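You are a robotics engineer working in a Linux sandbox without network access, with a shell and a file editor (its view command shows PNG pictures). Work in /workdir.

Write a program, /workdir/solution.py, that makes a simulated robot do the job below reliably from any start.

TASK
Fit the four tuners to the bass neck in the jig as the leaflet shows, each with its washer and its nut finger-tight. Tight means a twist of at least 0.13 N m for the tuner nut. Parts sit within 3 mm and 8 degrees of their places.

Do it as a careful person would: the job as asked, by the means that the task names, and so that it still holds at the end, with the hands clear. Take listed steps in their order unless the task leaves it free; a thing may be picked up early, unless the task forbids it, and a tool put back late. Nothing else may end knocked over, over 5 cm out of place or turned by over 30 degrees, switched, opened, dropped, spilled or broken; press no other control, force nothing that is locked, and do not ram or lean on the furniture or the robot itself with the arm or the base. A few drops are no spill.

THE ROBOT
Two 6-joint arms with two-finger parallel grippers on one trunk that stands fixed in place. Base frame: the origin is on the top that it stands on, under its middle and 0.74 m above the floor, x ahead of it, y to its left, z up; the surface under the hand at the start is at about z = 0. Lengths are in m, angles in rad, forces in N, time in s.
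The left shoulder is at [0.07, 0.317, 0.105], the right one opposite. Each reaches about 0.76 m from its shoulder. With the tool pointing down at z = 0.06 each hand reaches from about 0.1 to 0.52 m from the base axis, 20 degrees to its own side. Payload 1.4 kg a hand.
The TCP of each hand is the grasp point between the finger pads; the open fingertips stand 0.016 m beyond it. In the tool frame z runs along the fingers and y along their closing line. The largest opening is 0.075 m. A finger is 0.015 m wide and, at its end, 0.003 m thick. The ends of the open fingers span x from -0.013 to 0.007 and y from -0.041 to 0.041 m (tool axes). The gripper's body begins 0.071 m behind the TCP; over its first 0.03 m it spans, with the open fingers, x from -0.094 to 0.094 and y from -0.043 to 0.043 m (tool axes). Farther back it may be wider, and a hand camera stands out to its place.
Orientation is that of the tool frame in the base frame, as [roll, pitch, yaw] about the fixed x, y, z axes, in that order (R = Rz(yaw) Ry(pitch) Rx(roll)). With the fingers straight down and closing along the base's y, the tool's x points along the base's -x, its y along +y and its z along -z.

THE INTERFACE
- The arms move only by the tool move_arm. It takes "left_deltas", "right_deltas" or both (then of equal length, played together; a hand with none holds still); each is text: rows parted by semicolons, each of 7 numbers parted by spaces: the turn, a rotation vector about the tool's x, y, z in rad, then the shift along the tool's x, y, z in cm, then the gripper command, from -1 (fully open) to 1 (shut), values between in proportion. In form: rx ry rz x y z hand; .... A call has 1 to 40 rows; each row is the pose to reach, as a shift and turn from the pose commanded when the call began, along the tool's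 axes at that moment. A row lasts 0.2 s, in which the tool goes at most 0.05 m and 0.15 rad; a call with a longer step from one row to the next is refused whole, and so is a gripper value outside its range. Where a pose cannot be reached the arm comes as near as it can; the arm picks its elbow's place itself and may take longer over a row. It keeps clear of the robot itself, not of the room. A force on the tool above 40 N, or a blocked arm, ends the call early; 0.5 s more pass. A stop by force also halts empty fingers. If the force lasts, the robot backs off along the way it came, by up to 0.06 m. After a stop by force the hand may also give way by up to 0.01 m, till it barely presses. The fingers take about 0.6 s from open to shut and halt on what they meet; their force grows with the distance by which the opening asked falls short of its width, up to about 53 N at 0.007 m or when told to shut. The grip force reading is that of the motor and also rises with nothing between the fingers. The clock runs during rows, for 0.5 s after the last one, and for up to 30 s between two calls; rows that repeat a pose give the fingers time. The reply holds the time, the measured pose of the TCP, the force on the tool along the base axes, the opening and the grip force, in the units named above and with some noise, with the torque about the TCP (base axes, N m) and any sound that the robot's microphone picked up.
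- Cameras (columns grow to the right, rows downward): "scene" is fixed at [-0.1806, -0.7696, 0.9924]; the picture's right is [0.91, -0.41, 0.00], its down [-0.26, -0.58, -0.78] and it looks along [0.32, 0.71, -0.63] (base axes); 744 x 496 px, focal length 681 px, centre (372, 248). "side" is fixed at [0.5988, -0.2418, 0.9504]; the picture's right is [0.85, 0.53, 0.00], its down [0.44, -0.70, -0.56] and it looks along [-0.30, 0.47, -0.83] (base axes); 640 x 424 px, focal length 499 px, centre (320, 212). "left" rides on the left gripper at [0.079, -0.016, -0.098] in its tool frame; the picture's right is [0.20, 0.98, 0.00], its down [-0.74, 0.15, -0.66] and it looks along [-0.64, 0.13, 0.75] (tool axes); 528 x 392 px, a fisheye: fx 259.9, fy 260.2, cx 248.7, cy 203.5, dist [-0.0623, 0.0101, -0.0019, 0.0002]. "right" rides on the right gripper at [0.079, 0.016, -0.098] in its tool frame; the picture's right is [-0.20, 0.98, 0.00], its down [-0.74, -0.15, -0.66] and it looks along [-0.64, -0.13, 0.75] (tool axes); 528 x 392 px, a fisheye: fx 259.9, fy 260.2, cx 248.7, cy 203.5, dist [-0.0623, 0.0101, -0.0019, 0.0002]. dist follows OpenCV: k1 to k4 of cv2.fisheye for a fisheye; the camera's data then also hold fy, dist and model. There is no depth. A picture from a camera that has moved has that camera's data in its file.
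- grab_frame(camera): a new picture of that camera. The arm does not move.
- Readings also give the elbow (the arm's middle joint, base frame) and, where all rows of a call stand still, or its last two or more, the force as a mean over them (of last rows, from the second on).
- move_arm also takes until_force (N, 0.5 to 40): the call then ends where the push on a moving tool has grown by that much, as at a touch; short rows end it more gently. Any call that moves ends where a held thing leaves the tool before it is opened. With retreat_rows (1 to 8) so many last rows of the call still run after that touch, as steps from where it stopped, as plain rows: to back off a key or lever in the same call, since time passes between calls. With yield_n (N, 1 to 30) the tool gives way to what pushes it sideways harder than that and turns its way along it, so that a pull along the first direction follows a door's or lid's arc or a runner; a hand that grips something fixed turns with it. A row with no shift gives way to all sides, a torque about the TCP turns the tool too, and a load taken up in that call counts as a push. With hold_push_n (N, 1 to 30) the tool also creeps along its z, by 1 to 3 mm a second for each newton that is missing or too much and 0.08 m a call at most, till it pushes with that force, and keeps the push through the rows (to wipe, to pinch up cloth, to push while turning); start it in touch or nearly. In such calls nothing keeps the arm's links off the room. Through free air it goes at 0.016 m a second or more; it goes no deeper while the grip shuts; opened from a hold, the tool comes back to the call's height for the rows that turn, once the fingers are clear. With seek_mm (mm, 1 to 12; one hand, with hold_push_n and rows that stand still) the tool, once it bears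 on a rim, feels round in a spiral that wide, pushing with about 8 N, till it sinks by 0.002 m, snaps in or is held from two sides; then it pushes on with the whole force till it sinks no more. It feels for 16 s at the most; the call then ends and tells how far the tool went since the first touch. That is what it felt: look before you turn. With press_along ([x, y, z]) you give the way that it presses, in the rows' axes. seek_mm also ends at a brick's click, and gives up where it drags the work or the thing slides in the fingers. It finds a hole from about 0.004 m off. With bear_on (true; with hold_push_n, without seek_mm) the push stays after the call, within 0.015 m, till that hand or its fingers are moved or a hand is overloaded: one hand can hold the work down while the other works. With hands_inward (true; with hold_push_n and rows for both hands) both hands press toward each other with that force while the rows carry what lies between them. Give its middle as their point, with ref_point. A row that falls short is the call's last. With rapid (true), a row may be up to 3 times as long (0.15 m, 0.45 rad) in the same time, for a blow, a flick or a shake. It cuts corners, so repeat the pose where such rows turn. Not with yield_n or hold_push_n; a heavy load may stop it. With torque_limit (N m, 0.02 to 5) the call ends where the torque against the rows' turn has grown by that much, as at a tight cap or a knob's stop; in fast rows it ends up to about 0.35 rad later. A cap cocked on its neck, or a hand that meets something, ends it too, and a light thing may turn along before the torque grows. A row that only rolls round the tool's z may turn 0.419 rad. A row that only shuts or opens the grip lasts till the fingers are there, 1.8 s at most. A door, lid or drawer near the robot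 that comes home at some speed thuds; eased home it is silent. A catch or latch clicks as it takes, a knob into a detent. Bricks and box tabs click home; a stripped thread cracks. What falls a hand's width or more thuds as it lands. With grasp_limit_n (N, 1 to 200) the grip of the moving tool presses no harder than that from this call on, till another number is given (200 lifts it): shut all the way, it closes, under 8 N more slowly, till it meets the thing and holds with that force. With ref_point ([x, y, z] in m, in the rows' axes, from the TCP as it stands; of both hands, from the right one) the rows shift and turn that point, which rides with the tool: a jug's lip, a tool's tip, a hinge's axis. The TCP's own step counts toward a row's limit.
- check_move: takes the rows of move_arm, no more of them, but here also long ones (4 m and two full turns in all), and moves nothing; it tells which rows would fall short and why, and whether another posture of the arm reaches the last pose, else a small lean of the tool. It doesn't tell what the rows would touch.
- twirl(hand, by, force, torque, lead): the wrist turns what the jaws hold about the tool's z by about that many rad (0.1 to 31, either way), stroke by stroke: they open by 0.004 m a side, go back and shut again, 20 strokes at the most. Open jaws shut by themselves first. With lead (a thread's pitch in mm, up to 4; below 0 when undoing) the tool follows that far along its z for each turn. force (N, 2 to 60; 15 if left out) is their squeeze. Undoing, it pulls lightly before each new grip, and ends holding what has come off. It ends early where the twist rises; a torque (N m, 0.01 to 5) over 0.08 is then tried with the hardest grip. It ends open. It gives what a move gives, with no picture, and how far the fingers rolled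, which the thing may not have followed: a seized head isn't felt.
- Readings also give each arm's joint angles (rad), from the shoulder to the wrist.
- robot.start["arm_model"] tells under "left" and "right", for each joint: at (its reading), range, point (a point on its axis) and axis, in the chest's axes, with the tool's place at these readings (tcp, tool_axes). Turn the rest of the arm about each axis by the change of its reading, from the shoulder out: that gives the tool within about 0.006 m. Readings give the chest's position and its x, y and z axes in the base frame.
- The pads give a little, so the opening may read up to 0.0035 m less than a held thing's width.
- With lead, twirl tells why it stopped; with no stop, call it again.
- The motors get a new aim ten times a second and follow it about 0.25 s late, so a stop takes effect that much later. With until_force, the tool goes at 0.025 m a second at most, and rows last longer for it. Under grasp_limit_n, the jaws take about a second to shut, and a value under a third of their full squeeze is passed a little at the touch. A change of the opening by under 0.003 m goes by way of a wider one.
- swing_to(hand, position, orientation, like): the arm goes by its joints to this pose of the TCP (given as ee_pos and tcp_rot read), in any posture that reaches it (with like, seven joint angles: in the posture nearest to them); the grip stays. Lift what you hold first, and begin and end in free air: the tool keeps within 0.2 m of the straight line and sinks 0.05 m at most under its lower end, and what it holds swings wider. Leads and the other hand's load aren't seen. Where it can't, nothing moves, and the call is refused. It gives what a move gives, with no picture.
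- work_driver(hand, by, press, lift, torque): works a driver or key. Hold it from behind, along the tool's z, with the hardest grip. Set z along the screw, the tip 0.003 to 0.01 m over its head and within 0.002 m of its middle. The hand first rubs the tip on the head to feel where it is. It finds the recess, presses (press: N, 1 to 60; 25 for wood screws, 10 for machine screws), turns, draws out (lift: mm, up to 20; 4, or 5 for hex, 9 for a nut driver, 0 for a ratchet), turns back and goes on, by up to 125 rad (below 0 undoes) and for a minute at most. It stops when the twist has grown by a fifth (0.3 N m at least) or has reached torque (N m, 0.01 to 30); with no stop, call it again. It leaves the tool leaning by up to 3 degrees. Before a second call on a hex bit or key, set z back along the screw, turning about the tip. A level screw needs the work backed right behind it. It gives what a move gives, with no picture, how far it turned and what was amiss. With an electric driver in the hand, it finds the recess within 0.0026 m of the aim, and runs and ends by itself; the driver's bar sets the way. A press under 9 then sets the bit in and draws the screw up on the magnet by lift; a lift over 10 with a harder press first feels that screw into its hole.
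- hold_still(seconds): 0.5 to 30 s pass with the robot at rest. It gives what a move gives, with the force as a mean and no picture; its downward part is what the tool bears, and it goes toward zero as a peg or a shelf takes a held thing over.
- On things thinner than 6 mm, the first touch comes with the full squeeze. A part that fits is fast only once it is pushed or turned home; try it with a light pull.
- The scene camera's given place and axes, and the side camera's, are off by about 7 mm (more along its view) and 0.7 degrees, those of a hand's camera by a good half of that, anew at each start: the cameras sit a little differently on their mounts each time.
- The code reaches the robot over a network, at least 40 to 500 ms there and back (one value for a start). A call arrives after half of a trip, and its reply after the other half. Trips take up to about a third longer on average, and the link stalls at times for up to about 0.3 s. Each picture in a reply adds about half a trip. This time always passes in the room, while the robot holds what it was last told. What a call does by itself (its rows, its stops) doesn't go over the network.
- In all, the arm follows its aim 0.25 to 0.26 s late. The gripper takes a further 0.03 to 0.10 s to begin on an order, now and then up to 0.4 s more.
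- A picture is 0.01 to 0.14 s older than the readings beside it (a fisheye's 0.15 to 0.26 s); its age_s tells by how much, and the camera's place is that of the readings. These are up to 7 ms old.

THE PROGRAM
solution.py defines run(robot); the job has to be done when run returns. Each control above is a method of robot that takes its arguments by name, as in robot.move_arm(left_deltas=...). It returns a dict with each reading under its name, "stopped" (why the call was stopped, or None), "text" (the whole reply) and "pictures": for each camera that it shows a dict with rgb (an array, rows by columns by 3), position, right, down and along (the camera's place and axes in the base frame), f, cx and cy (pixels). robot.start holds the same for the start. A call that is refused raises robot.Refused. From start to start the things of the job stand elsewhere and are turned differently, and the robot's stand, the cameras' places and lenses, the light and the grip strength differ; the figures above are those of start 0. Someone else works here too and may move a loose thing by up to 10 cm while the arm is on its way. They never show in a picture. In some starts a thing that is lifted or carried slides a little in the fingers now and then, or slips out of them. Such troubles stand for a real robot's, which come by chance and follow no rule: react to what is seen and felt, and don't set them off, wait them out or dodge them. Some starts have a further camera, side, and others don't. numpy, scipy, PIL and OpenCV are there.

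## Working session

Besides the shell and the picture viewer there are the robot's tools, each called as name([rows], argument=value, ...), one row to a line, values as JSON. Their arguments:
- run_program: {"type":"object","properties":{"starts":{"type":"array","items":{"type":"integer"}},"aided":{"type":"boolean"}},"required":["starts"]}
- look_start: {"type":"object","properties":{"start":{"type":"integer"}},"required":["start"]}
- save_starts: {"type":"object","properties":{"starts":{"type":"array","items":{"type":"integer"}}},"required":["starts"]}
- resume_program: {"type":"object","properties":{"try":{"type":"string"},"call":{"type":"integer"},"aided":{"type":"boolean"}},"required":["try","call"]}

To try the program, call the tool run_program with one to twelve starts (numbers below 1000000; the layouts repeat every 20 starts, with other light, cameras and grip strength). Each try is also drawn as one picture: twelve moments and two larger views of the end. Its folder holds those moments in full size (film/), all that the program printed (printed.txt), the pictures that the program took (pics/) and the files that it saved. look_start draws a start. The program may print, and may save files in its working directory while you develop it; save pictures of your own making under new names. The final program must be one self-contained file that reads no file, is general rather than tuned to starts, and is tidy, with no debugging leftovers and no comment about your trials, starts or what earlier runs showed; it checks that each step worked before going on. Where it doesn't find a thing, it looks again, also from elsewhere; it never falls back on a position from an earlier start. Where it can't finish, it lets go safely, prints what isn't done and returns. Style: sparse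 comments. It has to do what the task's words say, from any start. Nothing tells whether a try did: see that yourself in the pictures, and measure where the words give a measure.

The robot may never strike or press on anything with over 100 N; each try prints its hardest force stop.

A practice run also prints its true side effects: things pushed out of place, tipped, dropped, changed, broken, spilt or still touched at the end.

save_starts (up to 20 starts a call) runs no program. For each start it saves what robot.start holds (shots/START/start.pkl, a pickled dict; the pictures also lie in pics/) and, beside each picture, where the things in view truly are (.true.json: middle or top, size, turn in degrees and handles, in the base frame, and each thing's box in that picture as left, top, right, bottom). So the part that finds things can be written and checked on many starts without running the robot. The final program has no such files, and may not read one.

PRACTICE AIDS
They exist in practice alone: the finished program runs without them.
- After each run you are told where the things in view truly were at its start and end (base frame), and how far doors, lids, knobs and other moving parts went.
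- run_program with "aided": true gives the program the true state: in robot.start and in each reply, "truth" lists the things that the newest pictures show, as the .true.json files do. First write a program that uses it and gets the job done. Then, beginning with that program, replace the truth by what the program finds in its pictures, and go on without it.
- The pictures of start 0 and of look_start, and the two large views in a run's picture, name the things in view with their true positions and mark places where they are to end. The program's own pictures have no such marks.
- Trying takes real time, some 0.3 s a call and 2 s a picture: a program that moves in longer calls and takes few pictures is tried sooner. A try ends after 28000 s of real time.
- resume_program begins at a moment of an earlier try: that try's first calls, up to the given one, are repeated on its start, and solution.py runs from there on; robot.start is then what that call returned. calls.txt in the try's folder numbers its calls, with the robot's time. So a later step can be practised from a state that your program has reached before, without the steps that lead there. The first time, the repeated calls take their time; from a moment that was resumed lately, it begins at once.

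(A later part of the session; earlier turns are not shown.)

```bash
cd /workdir; cat src/b_view.py src/b_wparts.py
```

```text
# ---------------------------------------------------------------- pictures

TABLE, BRIGHT, DARK, METAL, PALE = range(5)
FINE = .5  # the weight of repeating edges, which count only once the fit is close
ALWAYS, NEAR, FAR, RIM = (-1, 1), (.12, 1), (-1, -.03), (-.09, .09)


def ramp(x, a, b):
    return np.clip((x - a) / (b - a), 0, 1)


def sample(image, uv):
    flatter = uv.astype(np.float32).reshape(len(uv), -1, 2)
    out = cv2.remap(image, flatter[..., 0], flatter[..., 1], cv2.INTER_LINEAR)
    return out.reshape(uv.shape[:-1] + image.shape[2:])


class View:
    """A picture with its camera; colours are taken relative to the table's green."""

    def __init__(self, picture):
        self.T = frame(picture['position'])
        self.T[:3, :3] = Rotation.from_matrix(np.c_[picture['right'], picture['down'], picture['along']]).as_matrix()
        self.focal = np.array([picture['f'], picture.get('fy', picture['f'])])
        self.centre = np.array([picture['cx'], picture['cy']])
        self.dist = picture.get('dist') if picture.get('model') == 'fisheye' else None
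        rgb = cv2.GaussianBlur(picture['rgb'].astype(np.float32), (0, 0), .7)
        log = np.log(rgb + 4)
        green = (log[..., 1] - log[..., 0] > .12) & (log[..., 1] - log[..., 2] > .05) & (rgb[..., 1] > 35)
        log -= np.median(log[green], 0) if green.sum() > 500 else np.log([105, 130, 100])
        self.light, self.red, self.blue = log.mean(2), log[..., 0] - log[..., 1], log[..., 2] - log[..., 1]
        self.table = ramp(self.red, .2, .08) * ramp(self.light, -1.5, -1.1)
        self.wood = ramp(self.blue, -.02, -.1) * ramp(self.red, .1, .25)
        self.metal = (ramp(self.red, .05, .22) * ramp(self.red, .62, .48) * ramp(self.blue, -.12, .04)
                      * ramp(self.light, -.9, -.5))
        self.brown = self.wood * ramp(self.red, .48, .56) * ramp(self.light, .1, -.1)
        self.pale = self.wood * ramp(self.red, .58, .5) * ramp(self.light, -.5, -.2)
        self.rose = ramp(self.red, .4, .5) * ramp(self.blue, -.14, -.06)
        self.layers = np.dstack([rgb, self.light]), np.dstack([self.red, self.metal, self.pale])
        self.clear = np.ones(self.light.shape, np.uint8)
        if self.dist is not None:
            self.clear = cv2.circle(0 * self.clear, tuple(map(int, self.centre)), int(1.03 * self.focal[0]), 1, -1)

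    @property
    def eye(self):
        return self.T[:3, 3]

    def project(self, points):
        X = (points - self.eye) @ self.T[:3, :3]
        if self.dist is None:
            return X[..., :2] / np.maximum(X[..., 2:], 1e-3) * self.focal + self.centre
        r = norm(X[..., :2]) + 1e-12
        t = np.minimum(np.arctan2(r, X[..., 2]), 1.6)
        scale = t * np.polyval([*self.dist[::-1], 1], t * t) / r
        return X[..., :2] * scale[..., None] * self.focal + self.centre

    def sees(self, points):
        return sample(self.clear, self.project(points)) > 0

    def hide(self, points, margin=2):
        """Marks the outline of a convex solid as being in the way."""
        pairs = (points[:, None] + points[None]).reshape(-1, 3) / 2
        hull = cv2.convexHull(self.project(pairs).round().astype(np.int32))
        cv2.fillConvexPoly(self.clear, hull, 0)
        cv2.polylines(self.clear, [hull], True, 0, 2 * margin + 1)

    def without(self, solids):
        view = copy.copy(self)
        view.clear = self.clear.copy()
        for solid in solids:
            if (self.eye[2] - solid[:, 2]).min() > .01:
                view.hide(solid)
        return view

    def edges(self, shape, T, reach, masked=True):
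        """Finds the shape's edges within `reach` pixels: points, normals, pixels (far off if none), weights."""
        X, along, out = at(T, shape[:, :3]), shape[:, 3:6] @ T[:3, :3].T, shape[:, 6:9] @ T[:3, :3].T
        ray = self.eye - X
        facing = (out * ray).sum(1) / norm(ray)
        uv = self.project(X)
        size = np.array(self.clear.shape[::-1])
        keep = ((facing >= shape[:, 10]) & (facing <= shape[:, 11]) & (norm(ray) < .42) & (ray[:, 2] > .3 * norm(ray))
                & (uv > 4).all(1) & (uv < size - 5).all(1))
        if masked:
            keep &= sample(self.clear, uv) > 0
        if not keep.any():
            return X[:0], uv[:0], uv[:0], facing[:0]
        X, uv, kind = X[keep], uv[keep], shape[keep, 9:10]
        tangent = self.project(X + along[keep] * 1e-4) - uv
        tangent /= norm(tangent)[:, None] + 1e-12
        normal = tangent[:, ::-1] * [1, -1]
        normal *= np.sign(((self.project(X + out[keep] * 1e-4) - uv) * normal).sum(1))[:, None]
        s = np.arange(-reach - 2.5, reach + 2.51, .5)
        line = uv[:, None] + s[:, None] * normal[:, None]
        profile = np.dstack([sum(sample(layer, line + k * tangent[:, None]) for k in (-.8, 0, .8)) / 3
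                             for layer in self.layers])
        step, s = profile[:, :-8] - profile[:, 8:], s[4:-4]
        likeness = np.clip(np.choose(kind.astype(int), [step[..., 4] / .25 * (profile[:, 8:, 4] < .12), step[..., 3] / .5,
                                                        -step[..., 3] / .5, step[..., 5] / .7, step[..., 6] / .7]), 0, 1)
        colour = step[..., :3] / (norm(step[..., :3])[..., None] + 1e-6)
        slope = np.maximum(((profile[:, 3:-5, :3] - profile[:, 5:-3, :3]) * colour).sum(2), 0)
        peak = (slope[:, 1:-1] >= slope[:, :-2]) & (slope[:, 1:-1] > slope[:, 2:])
        merit = peak * (likeness * np.sqrt(slope) * np.exp(-.8 * (s / reach) ** 2))[:, 1:-1]
        i, j = np.arange(len(X)), merit.argmax(1) + 1
        a, b, c = slope[i, j - 1], slope[i, j], slope[i, j + 1]
        hit = uv + (s[j] + np.clip((a - c) / np.minimum(a - 2 * b + c, -1e-6), -1, 1) / 4)[:, None] * normal
        found = (merit.max(1) > 0) & (b > 3) & (likeness[i, j] > .35) & (sample(self.clear, hit) >= masked)
        return X, normal, np.where(found[:, None], hit, uv + 99 * normal), shape[keep, 12] * (.5 + likeness[i, j] / 2)

    def misses(self, X, normal, hit):
        """Pixels by which points miss their edges, and how that changes as the points move."""
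        uv = self.project(X + np.r_[np.zeros((1, 3)), np.eye(3) * 1e-5][:, None])
        return ((uv[0] - hit) * normal).sum(1), ((uv[1:] - uv[0]) * normal).sum(2).T * 1e5

    def plan(self, layer, area, z, cell):
        """The layer as seen from above on the level z; rows run along x. Also where it is known."""
        x, y = np.meshgrid(np.arange(area[0], area[1], cell), np.arange(area[2], area[3], cell), indexing='ij')
        X = np.dstack([x, y, np.full_like(x, z)])
        uv = self.project(X)
        known = (sample(self.clear, uv) > 0) & (self.eye[2] - z > .4 * norm(X - self.eye))
        return sample(layer.astype(np.float32), uv), known


def levers(X, slope, T):
    return np.c_[slope, np.cross(X - T[:3, 3], slope)]


def trust(miss, weight, reach):
    scale = max(.15 * reach, .4)
    return .3 * weight * (abs(miss) < 50) / (scale ** 2 + miss ** 2)


def share(miss, weight):
    """The share of the edge points that agree, and how many there are."""
    return weight @ (abs(miss) < 1) / max(weight.sum(), 1), weight.sum()


def fit(views, shape, T, spread, reaches=(6, 4, 3, 2, 2)):
    """Moves a shape onto its edges. Returns its pose and the share of edge points that agree."""
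    start, prior = T, np.diag(1 / np.square(spread))
    for reach in reaches:
        A, b, good, seen = prior.copy(), prior @ gap(start, T), 0, 0
        for view in views:
            X, normal, hit, weight = view.edges(shape, T, reach)
            miss, slope = view.misses(X, normal, hit)
            J, w = levers(X, slope, T), trust(miss, weight, 1.5 * reach)
            A, b = A + J.T @ (J * w[:, None]), b - J.T @ (w * miss)
            good, seen = good + np.prod(share(miss, weight)), seen + weight.sum()
        T = nudged(T, np.linalg.solve(A, b))
    return T, good / max(seen, 8)


def best(fits):
    return max(fits, key=lambda pair: pair[1])


# ---------------------------------------------------------------- shapes (mm)
# One row an edge point: place, tangent, outward way, kind, the facings that show it, weight.

def edge(a, b, n, kind, facing=ALWAYS, out=None, weight=1., trim=.1):
    a, b = np.array(a, float), np.array(b, float)
    t = (b - a) / norm(b - a)
    s = trim + (1 - 2 * trim) * (np.arange(n) + .5) / n
    rest = np.r_[t, (t[1], -t[0], 0) if out is None else out, kind, facing, weight]
    return np.c_[(a + s[:, None] * (b - a)) * MM, np.tile(rest, (n, 1))]


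def outline(corners, z, counts, kind, facing=ALWAYS, **more):
    ends = zip(corners, np.roll(corners, -1, 0), np.broadcast_to(counts, len(corners)))
    return np.vstack([edge([*a, z], [*b, z], n, kind, facing, **more) for a, b, n in ends if n])


def circle(x, y, z, r, n, kind, facing=ALWAYS, weight=1., inward=False):
    out = ring(1, n)
    return np.c_[(r * out + [x, y, z]) * MM, ring(1, n, 0, np.pi / 2), -out if inward else out,
                 np.tile(np.r_[kind, facing, weight], (n, 1))]


def finger_shape(width):
    w, rows = width / 2 / MM, []
    for s in (-1, 1):
        rows += [edge([6.5, s * (w + 3.25), 13], [6.4, s * (w + 6.1), -3], 10, DARK, out=[0, s, 0], trim=0),
                 edge([6.6, s * (w + 6.8), -10], [6.6, s * (w + 15.05), -30], 10, DARK, out=[0, s, 0], trim=0),
                 edge([-7, s * (w - .25), 13], [-37.5, s * (w + 1.5), -20], 14, DARK, out=[0, -s, 0], trim=0),
                 edge([6.05, s * (w + 1.2), 16], [6.05, s * (w + 1.8), 16], 3, DARK, out=[.7, 0, .7], weight=2)]
    return np.vstack(rows)


def hand_solids(width):
    w = width / 2 / MM
    tip = np.r_[prism(box(-4, 6.5, w, w + 3), 16, 16), prism(box(-26, 6.5, w, w + 6.5), -8, -8)]
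    shank = np.r_[tip[8:], prism(box(-68, 7, w, w + 27), -71, -54)]
    return [s * [MM, k * MM, MM] for s in (tip, shank) for k in (-1, 1)] + [prism(box(-94, 25, -60, 60), -90, -71) * MM]


# The jig and the neck share their origin: the middle between the four posts, y toward the heel.
POCKET_FLOOR, HEAD_TOP, WASHER_SEAT = .012, .014, .015
JIG_HEAD, JIG_BAR, CRADLE = box(-48.1, 48.1, -73, 74.1), box(-20.1, 20.1, 74.1, 401), box(-42, 42, 399, 453)
HEAD = np.array([(-43.6, -60.4), (-37.6, -67.3), (-12.9, -74.2), (38.6, -51.5), (43.8, -42.6), (42.2, 58.4),
                 (24.2, 81.2), (-24.2, 81.2), (-41.9, 52.5)])
BOARD = box(-37.9, 37.9, -80, 80)
HOLES = [(s * 24, v + s * 11) for v in (-29, 29) for s in (1, -1)]
PEGS = [(-19, v) for v in (-60, -20, 20, 60)]


def jig_shape():
    rows = [outline(JIG_HEAD, 16, (14, 22, 0, 22), TABLE, FAR, trim=.04),
            outline(JIG_HEAD, 0, (14, 22, 0, 22), TABLE, NEAR, trim=.04, weight=.3)]
    for s in (-1, 1):
        for z, bar, facing, weight in ((16, 9.2, FAR, 1), (0, 0, NEAR, .3)):
            rows += [edge([s * 24, 74.1, z], [s * 48.1, 74.1, z], 3, TABLE, facing, [0, 1, 0], weight),
                     edge([s * 20.1, 85, bar], [s * 20.1, 381, bar], 40, TABLE, facing, [s, 0, 0], weight, 0)]
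        for v in (-29, 29):
            arrow = [(s * 38.2, v - s * 6.5), (s * 47.1, v), (s * 38.2, v + s * 6.5)]
            rows.append(outline(arrow, 16, (4, 4, 5), BRIGHT, trim=.15))
    return np.vstack(rows)


def neck_shape(holes):
    rows = [circle(x, y, 14, 7.5, 12, PALE, inward=True) for x, y in HOLES if holes]
    rows.append(outline(HEAD, 14, (0, 5, 10, 0, 16, 5, 0, 6, 16), PALE, FAR, trim=.12))
    rows.append(edge([-22, 453.5, 28], [22, 453.5, 28], 6, TABLE, FAR, [0, 1, 0]))
    frets = 101.2 + 534.3 * (1 - 2 ** (-np.arange(20) / 12))
    for s in (-1, 1):
        rows.append(edge([s * 20.2, 101.2, 28], [s * 27.3, 453.5, 28], 45, TABLE, FAR, [s, 0, 0], trim=.02))
        rows += [edge([-20, v + s * 1.5, 28.5], [20, v + s * 1.5, 28.5], 4, BRIGHT, out=[0, s, 0], weight=FINE)
                 for v in frets[1:19]]
    rows += [circle(0, frets[k - 1:k + 1].mean(), 28, 2.75, 8, BRIGHT) for k in (3, 5, 7, 9, 15, 17)]
    return np.vstack(rows)


def board_shape():
    return np.r_[outline(BOARD, 7.7, (10, 20, 10, 20), TABLE, FAR, trim=.04),
                 outline(BOARD, 0, (10, 20, 10, 20), TABLE, NEAR, trim=.04, weight=.3)]


# Colour patches by which the large things are first found: layer, corners, weight.
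LOOKS = {
    'jig': [('brown', JIG_HEAD, 1.5), ('brown', box(-18, 18, 75, 400), 1),
            ('table', box(-68, -52, -90, 90), 1), ('table', box(52, 68, -90, 90), 1),
            ('table', box(-50, 50, -93, -77), 2), ('table', box(-45, -24, 80, 390), .5),
            ('table', box(24, 45, 80, 390), .5)],
    'neck': [('pale', [(-15, -68), (15, -68), (42, -45), (42, 58), (20, 95), (-20, 95), (-42, 58), (-42, -45)], 1),
             ('rose', [(-19, 105), (19, 105), (26, 452), (-26, 452)], 1),
             ('table', box(-65, -48, -80, 70), .7), ('table', box(-30, 30, -92, -74), 1.5),
             ('table', box(-50, -33, 95, 470), .5), ('table', box(-30, 30, 460, 480), 1.5)],
    'board': [('pale', box(-5, 37, -79, 79), 1), ('pale', box(-37, -5, -79, 79), .3),
              ('table', box(-54, -41, -90, 90), 1), ('table', box(41, 54, -90, 90), 1),
              ('table', box(-40, 40, -97, -84), 2), ('table', box(-40, 40, 84, 97), 2)]}
AREA = (.04, .64, -.42, .72)


def search(views, name, z, cell=.004):
    """The best place for a large thing's colour patches, and how well they fit there (1 at best)."""
    maps = {}
    for layer in {patch[0] for patch in LOOKS[name]}:
        plans = [view.plan(getattr(view, layer), AREA, z, cell) for view in views]
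        maps[layer] = sum((2 * seen - 1) * known for seen, known in plans) / np.maximum(sum(k for _, k in plans), 1)
    found = []
    for yaw in np.arange(-30, 31, 2) * DEG:
        patches = [(layer, at(flat(0, 0, 0, yaw), prism(corners, 0, 0))[:, 1::-1] * MM / cell, weight)
                   for layer, corners, weight in LOOKS[name]]
        corners = np.vstack([patch[1] for patch in patches])
        low, high = np.floor(corners.min(0)).astype(int), np.ceil(corners.max(0)).astype(int)
        kernels = {layer: np.zeros((high - low + 1)[::-1], np.float32) for layer in maps}
        for layer, corners, weight in patches:
            cv2.fillConvexPoly(kernels[layer], cv2.convexHull((corners - low).round().astype(np.int32)), weight)
        score = sum(cv2.filter2D(maps[layer].astype(np.float32), -1, kernels[layer], anchor=tuple(map(int, -low)),
                                 borderType=cv2.BORDER_CONSTANT) for layer in maps)
        score /= sum(kernel.sum() for kernel in kernels.values())
        i, j = np.unravel_index(score.argmax(), score.shape)
        found.append((flat(AREA[0] + i * cell, AREA[2] + j * cell, 0, yaw), score[i, j]))
    return best(found)
# ---------------------------------------------------------------- the small parts (mm)
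# A part's origin is the middle of its underside; a tuner's is under its post, with x along the key.

def upward(corners, z, hole=0., cell=3.5):
    """Points spread over a level face: place, normal, area."""
    corners = np.array(corners, np.float32)
    grid = np.mgrid[-60:60:cell, -60:60:cell].reshape(2, -1).T
    return np.array([(x * MM, y * MM, z * MM, 0, 0, 1, cell ** 2) for x, y in grid
                     if cv2.pointPolygonTest(corners, (x, y), True) > .8 and np.hypot(x, y) > hole])


def band(r, n, z, normal, area, phase=0.):
    return np.c_[ring(r, n, z, phase) * MM, np.broadcast_to(normal, (n, 3)), np.full(n, area / n)]


def polygon(r, n):
    return ring(r, n)[:, :2]


class Tuner:
    name, width, height, grip, leeway, weight = 'tuner', .0135, .054, .021, .003, .9
    turns, slides = np.arange(0, 360, 10) * DEG, (0, .005, .01, .015, .02)
    housing = box(-12.2, 12.2, -16.8, 12.5)
    paddle = np.array([(32, -17.1), (44.3, -25), (53.1, -19), (53.1, -3), (44.3, 3), (32, -4.9)])
    solids = [prism(housing, 0, 11), prism(np.r_[paddle[1:5], [(12, -8.4), (12, -13.6)]], 2, 9.5),
              prism(polygon(7.3, 8), 11, 54)]
    shape = np.r_[outline(housing, 10.5, 9, METAL, (-1, .05)),
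                  outline(box(-11.8, 11.8, -16.4, 12.1), 10.5, 9, METAL, (.25, 1), weight=.4),
                  outline(paddle, 9.3, (5, 4, 5, 4, 5, 0), METAL, (-1, .05), trim=.15),
                  outline(paddle, 9.3, (5, 4, 5, 4, 5, 0), METAL, (.25, 1), trim=.15, weight=.4),
                  circle(0, 0, 53.4, 4.7, 12, METAL, (-1, 0))]
    faces = np.r_[upward(housing, 10.5, 8), upward(paddle, 9.3), upward(box(13, 32, -13.6, -8.4), 8)]
    gleam, guesses = 200, [[flat(0, 0, 0, yaw) @ flat(-.0425, .011) for yaw in np.arange(0, 360, 7.5) * DEG]]


class Washer:
    name, width, height, grip, leeway, weight = 'washer', .025, .002, -.003, .0016, 0
    turns, slides = np.arange(0, 360, 10) * DEG, (0, .002)
    solids = [prism(polygon(12.8, 12), 0, 2)]
    shape = np.r_[circle(0, 0, 2, 12.5, 28, METAL), circle(0, 0, 2, 7.7, 16, METAL, NEAR, .5, True)]
    faces = np.r_[band(9, 12, 2, (0, 0, 1), 135), band(11.3, 12, 2, (0, 0, 1), 165, .26)]
    gleam, guesses = 90, [[np.eye(4)]]


class Nut:
    name, width, height, grip, leeway, weight = 'nut', .019, .007, .0012, .0016, .1
    turns, slides = np.arange(0, 360, 60) * DEG, (0, .003)
    solids = [prism(polygon(11, 6), 0, 7)]
    shape = np.r_[outline(polygon(10.9, 6), 7, 5, METAL, trim=.12), circle(0, 0, 7, 7.1, 18, METAL, inward=True)]
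    faces = np.vstack([band(r, 6, z, (0, 0, z / 3.5 - 1), 40, phase * DEG)
                       for z in (0, 7) for r, phase in ((9.3, 0), (8.3, 15), (8.3, 30), (8.3, 45))]
                      + [band(9.9, 6, z, ring(1, 6, 0, 30 * DEG), 115, phase * DEG)
                         for z in (2, 5) for phase in (15, 45)])
    gleam, guesses = 40, [[flat(0, 0, 0, yaw) for yaw in np.arange(0, 60, 10) * DEG]] + [
        [flat(0, 0, .009, way * DEG) @ frame(turn=(0, tilt * DEG, 0)) @ flat(0, 0, -.0035, spin * DEG)
         for way in range(0, 360, 20) for spin in (0, 30)] for tilt in (30, 45, 60, 90)]


LYING, LEANING = (.003, .003, 1e-5, 1e-5, 1e-5, .1), (.002, .002, .001, .15, .15, .15)


class Part:
    def __init__(self, kind, T):
        self.kind, self.T, self.post, self.views, self.doubts = kind, T, None, [], 0

    def solids(self):
        return [at(self.T, solid * MM) for solid in self.kind.solids]

    @property
    def middle(self):
        return at(self.T, (0, 0, self.kind.height / 2))

    @property
    def leans(self):
        return self.kind is Nut and tilt_of(self.T) > .15


def shine(views, kind, poses):
    """For each pose, the bright metal (mm2) that it explains less what it wrongly expects, and all it expects."""
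    X = kind.faces[:, :3] @ poses[:, :3, :3].transpose(0, 2, 1) + poses[:, None, :3, 3]
    normal = kind.faces[:, 3:6] @ poses[:, :3, :3].transpose(0, 2, 1)
    gain = total = 0
    for view in views:
        ray = view.eye - poses[0, :3, 3]
        facing = normal @ ray / norm(ray)
        mirrors_sky = 2 * facing * normal[..., 2] - ray[2] / norm(ray) > 0
        uv = view.project(X)
        area = kind.faces[:, 6] * np.maximum(facing, 0) * mirrors_sky * sample(view.clear, uv)
        gain, total = gain + (area * (2 * sample(view.metal, uv) - 1)).sum(1), total + area.sum(1)
    return gain / len(views), total / len(views)


def nearest(views, p, count):
    views = [view for view in views if norm(view.eye - p) < .4 and view.eye[2] - p[2] > .55 * norm(view.eye - p)
             and view.sees(p + ring(.012, 8)).mean() > .8]
    return sorted(views, key=lambda view: norm(view.eye - p) ** 2 / (view.eye[2] - p[2]))[:count]


def glints(views, cell=.002):
    """Places where a patch of bright metal stands alone, the clearest first."""
    total = count = 0
    for view in views:
        metal, known = (layer.astype(np.float32) for layer in view.plan(view.metal, AREA, .011, cell))
        inner, outer = (cv2.GaussianBlur(metal * known, (0, 0), r / cell) for r in (.007, .016))
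        total, count = total + (inner - outer) * known, count + known
    mean = (total / np.maximum(count, 1)).astype(np.float32)
    i, j = np.nonzero((mean > .07) & (mean == cv2.dilate(mean, np.ones((9, 9)))))
    return np.c_[AREA[0] + i * cell, AREA[2] + j * cell, 0 * i + .011][np.argsort(-mean[i, j])]


def vanished(views, part):
    points = at(part.T, part.kind.faces[:, :3])
    return any(sample(view.table, view.project(points)).mean() > .85 for view in nearest(views, part.middle, 1))


def agrees(views, part, spread, reaches=(4, 3, 2, 2), lit=True):
    """Moves a part onto its edges. Returns the pose and how well edges and bright faces bear it out."""
    if part.kind is Tuner:
        views = [view.without([at(part.T, prism(polygon(6, 8), 11, 46) * MM)]) for view in views]
    T, agreement = fit(views, part.kind.shape, part.T, spread, reaches)
    gain, total = shine(views, part.kind, T[None])
    return T, agreement * (not lit or gain[0] > .3 * total[0] > 0)


def recognise(views, spot, kind, z, leaning=False):
    """The part of this kind that best explains a glint, lying on the level z; None if none does."""
    merit, found = 0, None
    for guesses in kind.guesses[:None if leaning else 1]:
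        poses = flat(*spot[:2], z) @ np.array(guesses)
        for step, reach in ((.003, .009), (.001, .002)):
            shifts = np.mgrid[-reach:reach + 1e-6:step, -reach:reach + 1e-6:step].reshape(2, -1).T
            poses = np.repeat(poses, len(shifts), 0)
            poses[:, :2, 3] += np.tile(shifts, (len(poses) // len(shifts), 1))
            gain = shine(views, kind, poses)[0]
            poses = poses[np.argsort(-gain)[:12]]
        if gain.max() > kind.gleam:
            part = Part(kind, poses[0])
            part.T, agreement = agrees(views, part, LEANING if part.leans else LYING)
            part.merit = gain.max() * (.2 + agreement)
            part.views = views if part.leans else []
            if agreement > (.15 if part.leans else .5) and part.merit > merit:
                merit, found = part.merit, part
    return found
```

```bash
cd /workdir; cat src/c_estimate.py src/e_bench.py
```

```text
# ---------------------------------------------------------------- where hands and large things truly are

class Landmark:
    def __init__(self, slots):
        self.slots, self.origin, self.shape = slots, None, None


class Estimate:
    """Kalman filter over both arms' errors and the poses of the neck and the peg board.

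    The jig stays where it was first seen; the robot's stand takes up that first error.
    """

    def __init__(self):
        self.x = np.zeros(78)
        self.cov = np.diag(np.r_[SPREAD, SPREAD, np.full(18, MM)] ** 2)
        stand = np.zeros((78, 3))
        for first, side in ((6, 1), (36, -1)):
            stand[[first, first + 1, first + 5]] = [[.012, 0, .01 * side], [0, .012, .006], [0, 0, .03]]
        self.cov += stand @ stand.T
        self.random = np.random.default_rng(0)
        self.marks = {name: Landmark(slice(60 + 6 * i, 66 + 6 * i)) for i, name in enumerate(('jig', 'neck', 'board'))}

    def pose(self, name):
        mark = self.marks[name]
        return nudged(mark.origin, self.x[mark.slots])

    def place(self, name, T, shape, spread=(.006, .006, 1e-5, 1e-5, 1e-5, .04)):
        mark = self.marks[name]
        mark.origin, mark.shape = T, shape
        self.x[mark.slots] = self.cov[mark.slots] = self.cov[:, mark.slots] = 0
        self.cov[mark.slots, mark.slots] = np.diag(np.square(spread))

    def moved(self, arm, travel):
        keep = np.exp(-travel / .05)
        i = np.arange(78)[arm.slots][DRIFT]
        self.x[i] *= keep
        self.cov[i] *= keep[:, None]
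        self.cov[:, i] *= keep
        self.cov[i, i] += (1 - keep ** 2) * SPREAD[DRIFT] ** 2

    def update(self, arm, view, fingers=False, seed=None):
        """Fits the camera to the edges in view and returns the names of the things that agreed with it.

        `seed` is where the jig seems to be, if that is far from where it is.
        """
        before, info = self.x.copy(), np.linalg.inv(self.cov)
        frames = arm.frames(before[arm.slots])
        nearby = [arm.frames(before[arm.slots] + step) for step in np.eye(30) * 1e-6]
        d_tool, d_camera = (np.array([gap(near[k], frames[k]) for near in nearby]).T * 1e6 for k in (0, 1))
        shapes = {name: mark.shape for name, mark in self.marks.items() if mark.shape is not None}
        if fingers:
            shapes = {'fingers': finger_shape(arm.width)}

        def compare(name, reach, pairs=None):
            tool, view.T = arm.frames(self.x[arm.slots])
            T, shape = tool if fingers else self.pose(name), shapes[name]
            X, normal, hit, weight = pairs or view.edges(shape[(shape[:, 12] != FINE) | (reach < 4)], T, reach, not fingers)
            miss, slope = view.misses(X, normal, hit)
            J = np.zeros((len(X), 78))
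            J[:, arm.slots] = -levers(X, slope, view.T) @ d_camera
            if fingers:
                J[:, arm.slots] += levers(X, slope, T) @ d_tool
            else:
                J[:, self.marks[name].slots] = levers(X, slope, T)
            return miss, J, weight

        def descend(start, reaches):
            self.x = start.copy()
            for turn in range(12):
                A, b, agreement = info.copy(), info @ (before - self.x), {}
                for name, reach in reaches.items():
                    reach = max(2.5, reach * .8 ** turn)
                    miss, J, weight = compare(name, reach)
                    w = trust(miss, weight, reach)
                    A, b, agreement[name] = A + J.T @ (J * w[:, None]), b - J.T @ (w * miss), share(miss, weight)
                self.x += np.linalg.solve(A, b)
                if max(reaches.values()) * .8 ** turn < 1.6:
                    break
            worst, support = min(agreement, key=agreement.get), sum(map(np.prod, agreement.values()))
            if agreement[worst][0] > .5:
                enough = fingers or support > 6 * max(reaches.values()) - 12
                return (support, self.x, A, set(reaches)) if enough else nothing
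            rest = {name: reach for name, reach in reaches.items() if name != worst}
            return descend(start, rest) if rest else nothing

        result = nothing = (0, before, info, set())
        reaches, view.T, start = {}, frames[1], before
        if seed is not None:
            corners = np.repeat(prism(JIG_HEAD, 0, 16) * MM, 2, 0)
            pairs = at(self.pose('jig'), corners), np.tile(np.eye(2), (8, 1)), view.project(at(seed, corners)), None
            miss, J, _ = compare('jig', 0, pairs)
            self.x = start = before - np.linalg.solve(info + J.T @ J / 9, J.T @ miss / 9)
        for name in shapes:
            J = compare(name, 2)[1]
            if len(J) > 8:
                reaches[name] = np.clip(3.5 * np.sqrt(np.median(((J @ self.cov) * J).sum(1))), 3, 18 if fingers else 12)
        for attempt in range(12 if reaches else 0):
            offset = 2 * self.random.multivariate_normal(np.zeros(78), self.cov, method='cholesky') if attempt else 0
            result = max(result, descend(start + offset, reaches), key=lambda result: result[0])
            if len(result[3]) == len(reaches) or (result[3] and max(reaches.values()) < 4):
                break
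        self.x, self.cov = result[1], np.linalg.inv(result[2])
        view.T = arm.frames(self.x[arm.slots])[1]
        view.missed = set(reaches) - result[3]
        return result[3]
# ---------------------------------------------------------------- the bench

SOLIDS = {'jig': [prism(JIG_HEAD, 0, 16), prism(JIG_BAR, 0, 10), prism(CRADLE, 0, 42)],
          'board': [prism(BOARD, 0, 8)] + [prism(polygon(6.5, 8) + (s * u, v), 8, 20 if s > 0 else 16)
                                             for u, v in PEGS for s in (1, -1)],
          'neck': [prism(HEAD, 0, 14), prism([(-21, 80), (21, 80), (28, 454), (-28, 454)], 0, 31)]}


CELL = .004


def footprint(solid):
    return cv2.convexHull(solid[:, :2].astype(np.float32))


def inside(solid, p, margin=0.):
    return cv2.pointPolygonTest(footprint(solid), (float(p[0]), float(p[1])), True) > -margin


def cells(points):
    return (np.asarray(points)[..., 1::-1] - (AREA[2], AREA[0])) / CELL


class Bench:
    """The robot's two arms and what they have seen."""

    def __init__(self, robot):
        self.robot, self.estimate = robot, Estimate()
        self.arms = self.right, self.left = Arm(self, 'right'), Arm(self, 'left')
        self.parts, self.ground, self.neck_on = [], False, False
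        self.hints, self.glints, self.surveys = [], [], 0

    def call(self, name, **arguments):
        try:
            reply = getattr(self.robot, name)(**arguments)
        except self.robot.Refused as refusal:
            raise Trouble(f'a move was refused: {refusal}') from None
        for arm in self.arms:
            arm.note(reply)
            if arm.part:
                arm.part.T = arm.tool @ arm.hold
        return reply

    def picture(self, arm):
        return arm.take(self.robot.grab_frame(camera=arm.name)['pictures'][arm.name])

    def look(self, arm, view=None, seed=None):
        view = (view or self.picture(arm)).without(arm.solids())
        masked = view.without(self.solids())
        before = arm.tool  # log
        view.agreed = self.estimate.update(arm, masked, seed=seed)
        if not view.agreed and 'jig' in masked.missed and seed is None:
            seed, score = search([view], 'jig', .012)
            if score > .35:
                view.agreed = self.estimate.update(arm, masked, seed=seed)
        view.T, view.missed = masked.T, masked.missed
        log('look', arm.name, view.agreed, view.missed or '', mm(gap(arm.tool, before)))
        return view

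    def fixtures(self, names=tuple(SOLIDS)):
        return [at(self.estimate.pose(name), solid * MM) for name in names for solid in SOLIDS[name]
                if self.estimate.marks[name].origin is not None]

    def floors(self, p, kind):
        """The heights at which a part of this kind may lie near p."""
        jig, board = self.fixtures(['jig']), self.fixtures(['board'])
        if kind is Washer and any(inside(peg, p, .004) for peg in board[1::2]):
            return [WASHER_SEAT]
        if kind is Tuner:
            return [0] + [solid[:, 2].max() for solid in jig[:1] if inside(solid, p, .03)]
        grounds = jig[:2] + board[:1] + self.fixtures(['neck'])[:self.neck_on]
        under = max((solid[:, 2].max() for solid in grounds if inside(solid, p, -.005)), default=0)
        return {max(solid[:, 2].max(), under) for solid in grounds if inside(solid, p, .008)} | {under}

    def chart(self, views):
        """Maps how far each place lies inside ground that is neither table nor a known thing."""
        for view in views:
            table, known = view.plan(view.table, AREA, 0, CELL)
            self.ground = self.ground | ((table > .5) & known)
        ground = self.ground.astype(np.uint8)
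        for solid in self.fixtures():
            cv2.fillConvexPoly(ground, cv2.convexHull(cells(solid).round().astype(np.int32)), 1)
        ground = cv2.morphologyEx(ground, cv2.MORPH_CLOSE, cv2.getStructuringElement(cv2.MORPH_ELLIPSE, (11, 11)))
        ground[[0, -1]] = ground[:, [0, -1]] = 0
        self.strange = CELL * (cv2.distanceTransform(1 - ground, cv2.DIST_L2, 5)
                               - cv2.distanceTransform(ground, cv2.DIST_L2, 5))

    def strangeness(self, points):
        return sample(self.strange, np.clip(cells(points), 0, np.array(self.strange.shape[::-1]) - 1)).ravel()

    def solids(self, skip=None):
        return [solid for part in self.parts if part is not skip for solid in part.solids()]

    def admit(self, views, spot, kinds, leaning=False):
        """Adds the part that lies at a spot, if there is one."""
        solids = self.solids()
        if any(inside(solid, spot, .004) for solid in solids):
            return None
        views = [view.without(solids) for view in nearest(views, spot, 3)]
        found = [recognise(views, spot, kind, z, leaning) for kind in kinds for z in self.floors(spot, kind) if views]
        for part in sorted(filter(None, found), key=lambda part: -part.merit):
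            taken = solids + self.fixtures(['neck', 'board'] if part.kind is Tuner else ['neck'])[self.neck_on:]
            if not any(inside(a, b.mean(0)) for a in taken for b in part.solids()):
                self.parts.append(part)
                return part

    def discover(self, views):
        """Brings the list of parts up to date, and notes the glints that stay unexplained."""
        self.chart(views)
        views = [view.without(self.fixtures(['neck'])[1:]) for view in views]
        self.parts = [part for part in self.parts if part.post is not None or not vanished(views, part)]
        spots = [p for p in glints(views) if self.strangeness(p[None]) < -.008
                 and all(arm.reach(p) > .085 for arm in self.arms)]
        for u, v in PEGS:
            self.admit(views, at(self.estimate.pose('board'), np.array([u, v, 15]) * MM), [Washer])
        for kinds in ([Tuner], [Washer, Nut]):
            for spot in spots:
                self.admit(views, spot, kinds)
        known = self.solids() + self.fixtures(['neck']) + self.fixtures(['jig'])[:1]
        self.glints = sorted((p for p in spots if not any(inside(solid, p, .008) for solid in known)),
                             key=lambda p: not any(inside(solid, p, .02) for solid in self.fixtures()))

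    def lose(self, part):
        self.parts.remove(part)
        self.hints.append(part.middle)

    def other(self, arm):
        return self.left if arm is self.right else self.right

    def rise(self, arm, p, heading, level=.2):
        """Moves a hand to a place high over everything."""
        start = arm.tool
        arm.follow([arm.leaned(raised(start, max(0, min(level, p[2]) - start[2, 3])))], [arm.leaned(down(p, heading))])

    def park(self, arm):
        p = np.r_[arm.foot[:2] + np.minimum(arm.home[:2], (.27, 1)), .2]
        if norm(arm.tool[:3, 3] - p) > .03:
            self.rise(arm, p, 0)

    def find_jig(self, arm, places):
        """Looks from one place after another until the arm's camera is fitted to the jig."""
        for x, y in places:
            p = np.array([x, y, .17])
            self.rise(arm, p, arm.outward(p) / 2)
            view = self.picture(arm)
            self.estimate.update(arm, view, fingers=True)
            T, score = search([view.without(arm.solids())], 'jig', .012)
            log(arm.name, 'jig', T[:2, 3] / MM, round(score, 2))
            if score < .35:
                continue
            if self.estimate.marks['jig'].origin is None:
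                self.estimate.place('jig', T, jig_shape(), [1e-5] * 6)
            view = self.look(arm, view, seed=T)
            if 'jig' in view.agreed:
                return view
        raise Trouble('the jig is not to be seen')

    def tour(self, arm, places):
        """Pictures from places over the jig; each survey takes them a little elsewhere."""
        arm.opening = .004
        aside, views = .025 * self.surveys % .07 * np.array([np.cos(2 * self.surveys), np.sin(2 * self.surveys), 0]), []
        for u, v, heading in places:
            p = at(self.estimate.pose('jig'), (u, v, .16)) + aside
            p[0] = max(p[0], arm.foot[0] + .13)
            self.rise(arm, p, heading * DEG)
            views.append(self.look(arm))
        return views

    def locate(self, views):
        """Finds the neck and the peg board, unless their places are known."""
        for name, z, shape in (('neck', .02, neck_shape(True)), ('board', .008, board_shape())):
            if self.estimate.marks[name].shape is None:
                guess, reaches = search(views, name, z)[0], (10, 8, 6, 4, 3, 2, 2)
                T, agreement = fit(views, shape, guess, (.006, .006, 1e-5, 1e-5, 1e-5, .04), reaches)
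                spread = .002, .002, 1e-5, 1e-5, 1e-5, .01
                log(name, T[:2, 3] / MM, round(agreement, 2))
                if agreement < .45 and name == 'neck':
                    T, agreement = best(fit(views, shape, raised(guess, z), (.01, .01, .01, .06, .15, .04), reaches)
                                        for z in (.01, .025, .04, .055))
                    spread = .002, .002, .002, .01, .02, .01
                    log(name, 'raised', T[:3, 3] / MM, round(agreement, 2))
                if agreement > .45:
                    self.estimate.place(name, T, shape, spread)

    def survey(self):
        """Both hands look over the whole bench."""
        marks, first = self.estimate.marks, self.ground is False
        self.park(self.left)
        if first:
            self.find_jig(self.right, [(.26, -.1), (.26, 0), (.2, -.2), (.33, -.15)])
        marks['board'].shape = None
        if not self.neck_on:
            marks['neck'].shape = None
        views = self.tour(self.right, [(0, 0, 0), (.12, .02, 0), (.06, .13, 20)])
        self.locate(views)
        views += self.tour(self.right, [(-.05, .13, 0)])
        self.park(self.right)
        if first:
            places = at(self.estimate.pose('jig'), [(0, .12, 0), (.03, .07, 0), (-.04, .1, 0)])
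            views.append(self.find_jig(self.left, places[:, :2]))
        views += self.tour(self.left, [(.08, .22, -20), (-.06, .3, 0), (.09, .37, 0), (-.05, .47, 0), (.12, .5, 0)])
        self.locate(views)
        self.surveys += 1
        if marks['neck'].shape is None or marks['board'].origin is None:
            raise Trouble('the neck or the peg board is not to be seen')
        self.discover(views)

    def wake(self):
        for arm in self.arms:
            self.estimate.update(arm, arm.take(self.robot.start['pictures'][arm.name]), fingers=True)
            arm.follow([arm.leaned(raised(arm.tool, .21 - arm.tool[2, 3]))])
```

```bash
cd /workdir; cat src/f_hands.py
```

```text
# ---------------------------------------------------------------- picking up and putting down

def hand_points(width):
    """Points on the fingers and the corners of the gripper's body, in the tool frame."""
    rows = [(x, y, -71) for x in (-94, 0, 94) for y in (-43, 43)]
    for z in np.r_[16, 13:-50:-5]:
        far, thick = np.interp(z, (-54, 13, 16), (-68, -7, -4)), np.interp(z, (-54, -10, 16), (25, 7, 3))
        rows += [(x, s * (width / 2 / MM + t), z) for x in np.linspace(far, 6.5, int((6.5 - far) / 7) + 2)
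                 for s in (-1, 1) for t in (0, thick)]
    return np.array(rows) * MM


class Obstacles:
    """Upright prisms around some solids, and the table. Height above them counts fourfold."""

    def __init__(self, solids):
        self.planes = np.zeros((len(solids) + 1, 16, 4)) - [0, 0, 0, 1]
        self.planes[:, -1] = 0, 0, 4, 0
        for planes, solid in zip(self.planes, solids):
            hull = cv2.approxPolyDP(footprint(solid), 3e-4, True)[:15, 0]
            out = (np.roll(hull, -1, 0) - hull)[:, ::-1] * [1, -1]
            out /= norm(out)[:, None]
            planes[:len(hull), :2], planes[:len(hull), 3] = out, -(solid[:, :2] @ out.T).max(0)
            planes[-1, 3] = -4 * solid[:, 2].max()

    def distances(self, points):
        return (self.planes[..., :3] @ points.T + self.planes[..., 3:]).max(1).min(0)

    def clearance(self, points):
        return self.distances(points).min()


def fingertips(heading, pitch):
    """The tool pose with the fingertips' lowest corner on the level of the origin."""
    return down(UP * .006 * abs(np.sin(pitch)), heading, pitch) @ frame(-TIP)


class Hands(Bench):
    @property
    def fitter(self):
        """The arm that is best placed for the jig's head."""
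        return min(self.arms, key=lambda arm: abs(arm.reach(self.estimate.pose('jig')[:3, 3]) - .27))

    def obstacles(self, skip=None):
        return Obstacles(self.fixtures() + self.solids(skip))

    def travel(self, arm, T):
        """Takes a hand over whatever is in the way; a load is carried no higher than it has to be."""
        start, obstacles = arm.tool, self.obstacles(arm.part)
        points = hand_points(arm.opening if arm.part is None else arm.width)
        if arm.part:
            points = np.vstack([points] + [at(inv(start), solid) for solid in arm.part.solids()])
        lowest = max(min(start[2, 3], .13), T[2, 3], 0 if arm.part or apart(start, T) < .02 else .095)
        for level in np.arange(lowest, max(lowest, .2) + .01, .01):
            over = [arm.leaned(raised(P, max(level - P[2, 3], 0))) for P in (start, T)]
            way = np.linspace(*map(arm.joints, over), 3 + int(apart(start, T) / .02 + norm(gap(start, T)[3:]) / .3))
            tools = (true_tool(arm.side, q, np.zeros(6), self.estimate.x[arm.slots]) for q in way)
            if min(map(room, way)) > .03 and all(obstacles.clearance(at(tool, points) - [0, 0, .008]) > .012 for tool in tools):
                break
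        arm.follow(over[:1], over[1:], [T])

    def effort(self, arm, T, points, obstacles, lift):
        """How awkward a tool pose is; infinite if it does not fit or cannot be left upward."""
        q = arm.joints(T)
        slack = min(room(q), room(arm.joints(raised(T, lift))))
        clear = obstacles.clearance(at(T, points)) if slack > .04 else 0
        if clear < .0015:
            return np.inf
        strange = self.strangeness(at(T, [(-.094, 0, -.071), (.11, 0, -.09), (0, -.06, -.07), (0, .06, -.07)])).max()
        return (3 * tilt_of(T) + .2 * q[5] ** 2 + 4 * max(.2 - slack, 0) + 300 * max(.0045 - clear, 0)
                + 30 * max(strange, 0))

    def grasps(self, arm, part, steepest):
        """The ways to take hold of a part, easiest first: (effort, tool pose)."""
        kind, obstacles = part.kind, self.obstacles(part)
        bases = [(0, part.T @ flat(0, 0, kind.grip)), (.2, part.T @ flat(0, 0, .0005))][:1 + (kind.grip < 0)]
        headings = kind.turns
        if part.leans:
            way = np.arctan2(part.T[1, 2], part.T[0, 2])
            bases = [(100 * abs(x) + 150 * (z + .005), flat(*part.middle, way) @ flat(x, 0, z))
                     for x in (0, .003, .006) for z in (-.005, -.002, .001)]
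            headings = np.array([0, 180, -15, 165, 15, 195]) * DEG
        points = np.r_[hand_points(kind.width), hand_points(kind.width + SPARE)]
        found = []
        for cost, base in bases:
            for heading in headings:
                for pitch in np.arange(0, steepest + 1, 10) * DEG:
                    T = base @ fingertips(heading, pitch)
                    effort = self.effort(arm, T, points, obstacles, kind.height - kind.grip + .02)
                    if effort < np.inf:
                        found.append((cost + effort, T))
        return sorted(found, key=lambda pair: pair[0])

    def stance(self, arm, part, hold, places, lift):
        """The easiest of the places for a part held so: (effort, the part's pose)."""
        obstacles, points = self.obstacles(part), hand_points(part.kind.width + SPARE)
        return min(((self.effort(arm, T @ inv(hold), points, obstacles, lift), T) for T in places),
                   key=lambda pair: pair[0], default=(np.inf, None))

    def confirm(self, view, part):
        """Fits a lying part to a close view; whether it is there."""
        views = [view.without(self.solids(part))]
        if part.views:
            T, agreement = agrees(views + part.views, part, LEANING)
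            part.T = T if agreement > .4 else part.T
            return agreement > .05
        T, agreement = agrees(views, part, LYING, (8, 6, 4, 3, 2, 2))
        log(' confirm', part.kind.name, round(agreement, 2), mm(gap(T, part.T)))
        if agreement < .5:
            spot = at(part.T, -part.kind.guesses[0][0][:3, 3] + [0, 0, .007])
            found = recognise(views, spot, part.kind, part.T[2, 3])
            if found is None:
                return False
            T = found.T
        part.T = T
        return True

    def pick(self, arm, part, T):
        kind, hold = part.kind, inv(T) @ part.T
        self.park(self.other(arm))
        arm.opening = kind.width + SPARE
        top = max(solid[:, 2].max() for solid in part.solids())
        self.travel(arm, raised(T, top + .016 - at(T, TIP)[2]))
        if not self.confirm(self.look(arm), part):
            self.lose(part)
            raise Trouble(f'a {kind.name} is no longer where it was')
        turn = wrap(yaw_of(part.T @ inv(hold)) - yaw_of(T), 60 * DEG if kind is Nut else 360 * DEG)
        T = nudged(T, np.r_[part.middle - at(T @ hold, (0, 0, kind.height / 2)),
                            0, 0, 0 if kind is Washer or part.leans else turn])
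        arm.follow(arm.straight(raised(T, .008)), arm.straight(T, raised(T, .008)), pace=.4)
        log(' down', arm.miss(T) / MM, arm.force)
        if norm(arm.miss(T)) > kind.leeway:
            arm.settle(T, kind.leeway)
        hold = inv(arm.tool) @ part.T
        hold[1, 3] -= at(hold, (0, 0, kind.grip if kind is Tuner else kind.height / 2))[1]
        arm.grip(0)
        log(' grip', kind.name, round(arm.width / MM, 1), arm.miss(T) / MM, arm.force)
        if not kind.width - .0045 < arm.width < kind.width + .004:
            self.lose(part)
            raise Trouble(f'the fingers missed a {kind.name}')
        part.views = []
        arm.carry(part, hold)
        arm.line(raised(T, .018))
        self.check_hold(arm)

    def check_hold(self, arm):
        """Measures how the part sits in the fingers; whether it was made out."""
        view, part = self.look(arm), arm.part
        if not arm.holds:
            raise Trouble(f'a {part.kind.name} has slipped out')
        guesses = [Part(part.kind, arm.tool @ flat(0, 0, slide) @ arm.hold) for slide in part.kind.slides]
        fits = [agrees([view], guess, (.0015, .0015, z, .04, .04, .06), (6, 4, 3, 2, 2), part.kind is Tuner)
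                for guess, z in zip(guesses, [.0007] + [.002] * 4)]
        T, agreement = fits[0] if fits[0][1] > .6 else best(fits)
        log(' hold', round(agreement, 2), mm(gap(inv(arm.tool) @ T, arm.hold)), round(arm.width / MM, 1))
        if agreement > .45:
            part.T, arm.hold = T, inv(arm.tool) @ T
        return agreement > .45

    def let_go(self, arm):
        part = arm.part
        arm.carry(None)
        arm.grip(part.kind.width + SPARE)
        return part

    def withdraw(self, arm, z):
        """Draws the fingertips straight up to a level."""
        if at(arm.tool, TIP)[2] < z:
            arm.line(arm.leaned(raised(arm.tool, z - at(arm.tool, TIP)[2])), .6)

    def pocket(self, post):
        u, v = HOLES[post]
        return self.estimate.pose('jig') @ flat(u * MM, v * MM, POCKET_FLOOR, 0 if u > 0 else np.pi)

    def reserved(self):
        """The room that the neck and its tuners take up in the jig."""
        return ([at(self.estimate.pose('jig'), solid * MM) for solid in SOLIDS['neck']]
                + [solid for post in range(4) for solid in Part(Tuner, self.pocket(post)).solids()])

    def free_spots(self, part):
        """Clear places on the table within easy reach of the fitting arm, nearest to the part first."""
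        grid = np.mgrid[.13:.46:.01, -.3:.56:.01, 0:1].reshape(3, -1).T
        reach = self.fitter.reach(grid)
        grid = grid[(reach > .2) & (reach < .41) & (self.strangeness(grid) < -.045)]
        solids = self.fixtures() + self.solids(part) + self.reserved()
        clear = Obstacles([solid + [0, 0, 1] for solid in solids]).distances(grid + [0, 0, .5])
        grid, clear = grid[clear > .034], clear[clear > .034]
        return grid[np.argsort(norm(grid - part.T[:3, 3]) - 4 * np.minimum(clear, .05))]

    def resting_place(self, arm, part, hold, spots):
        """The pose in which a part held so can be laid down on one of the spots; None if there is none."""
        obstacles, lying = self.obstacles(part), part.T
        axis = np.cross(lying[:3, 2] * np.sign(lying[2, 2]), UP)
        lying = frame(turn=axis / (norm(axis) + 1e-9) * min(tilt_of(lying), 35 * DEG)) @ frame(-lying[:3, 3]) @ lying
        points = np.vstack(Part(part.kind, lying).solids())
        lowest = min(points[:, 2].min(), at(lying @ inv(hold), hand_points(part.kind.width))[:, 2].min() - .001)
        for p in spots[arm.reach(spots) < .48][:40]:
            turns = [flat(*p[:2], -lowest, yaw) for yaw in np.arange(0, 360, 20) * DEG]
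            places = [turn @ lying for turn in turns if obstacles.clearance(at(turn, points) + [0, 0, .004]) > .01]
            effort, place = self.stance(arm, part, hold, places, .03)
            if effort < 3 * tilt_of(lying @ inv(hold)) + 1:
                return place

    def put_aside(self, arm):
        part = arm.part
        place = self.resting_place(arm, part, arm.hold, self.free_spots(part))
        if place is None:
            raise Trouble(f'there is no room for a {part.kind.name}')
        log(' to', place[:3, 3] / MM)
        self.travel(arm, raised(place, .022) @ inv(arm.hold))
        if part.kind is Tuner:
            self.check_hold(arm)
        target = place @ inv(arm.hold)
        arm.line(target, .25)
        log(' put', arm.miss(target) / MM, arm.force)
        if abs(arm.miss(target)[2]) > .0015:
            arm.settle(target, .002, tries=1)
        self.let_go(arm)
        part.T = flat(*part.middle[:2], 0, yaw_of(part.T))
        self.withdraw(arm, max(part.kind.height, .02) + .016)

    def shift(self, part):
        """Lays a part flat on a clear place within easy reach of the fitting arm; whether there was a way."""
        options = [(effort + .3 * (arm is not self.fitter), arm, T) for arm in self.arms
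                   for effort, T in self.grasps(arm, part, 40)[:3]]
        spots = self.free_spots(part)
        for effort, arm, T in sorted(options, key=lambda option: option[0]):
            if self.resting_place(arm, part, inv(T) @ part.T, spots) is not None:
                log('shift', part.kind.name, arm.name, round(effort, 2), part.T[:3, 3] / MM, round(tilt_of(part.T) / DEG), round(tilt_of(T) / DEG))
                self.pick(arm, part, T)
                self.put_aside(arm)
                return True
        return False

    def fetch(self, parts, places, steepest, lift):
        """Picks one of the parts up in a hand that can set it at one of the places. Returns the hand."""
        for part in parts:
            for _ in range(3):
                choice = (np.inf,)
                for arm in self.arms:
                    near = arm is self.fitter or arm.reach(places[0][:3, 3]) < .38
                    for effort, T in self.grasps(arm, part, steepest) if near and not part.leans else ():
                        if effort >= choice[0]:
                            break
                        total = effort + self.stance(arm, part, inv(T) @ part.T, places, lift)[0]
                        choice = min(choice, (total, arm, T), key=lambda option: option[0])
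                if choice[0] < 2.5:
                    total, arm, T = choice
                    log('fetch', part.kind.name, arm.name, round(total, 2), part.T[:3, 3] / MM, round(tilt_of(T) / DEG))
                    self.pick(arm, part, T)
                    return arm
                if not self.shift(part):
                    break
        raise Trouble('no part that is needed can be picked up')

    def look_round(self, p, level):
        """Pictures of a place from three sides, from no lower than `level`."""
        arm = min(self.arms, key=lambda arm: abs(arm.reach(p) - .3))
        self.park(self.other(arm))
        arm.opening = .004
        obstacles, points, views = self.obstacles(), hand_points(.004), []
        for turn in np.array([-50, 0, 50]) * DEG:
            way = arm.outward(p)
            spot = arm.foot + at(flat(0, 0, 0, way), (np.clip(arm.reach(p), .16, .5), 0, 0))
            for z in np.arange(level, .17, .01):
                T = arm.leaned(flat(*spot[:2], z, way + turn) @ down((.01, 0, 0)))
                if obstacles.clearance(at(T, points) - [0, 0, .008]) > .012 and self.strangeness(at(T, points)).max() < z - .05:
                    break
            self.travel(arm, T)
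            views.append(self.look(arm))
        return views
```

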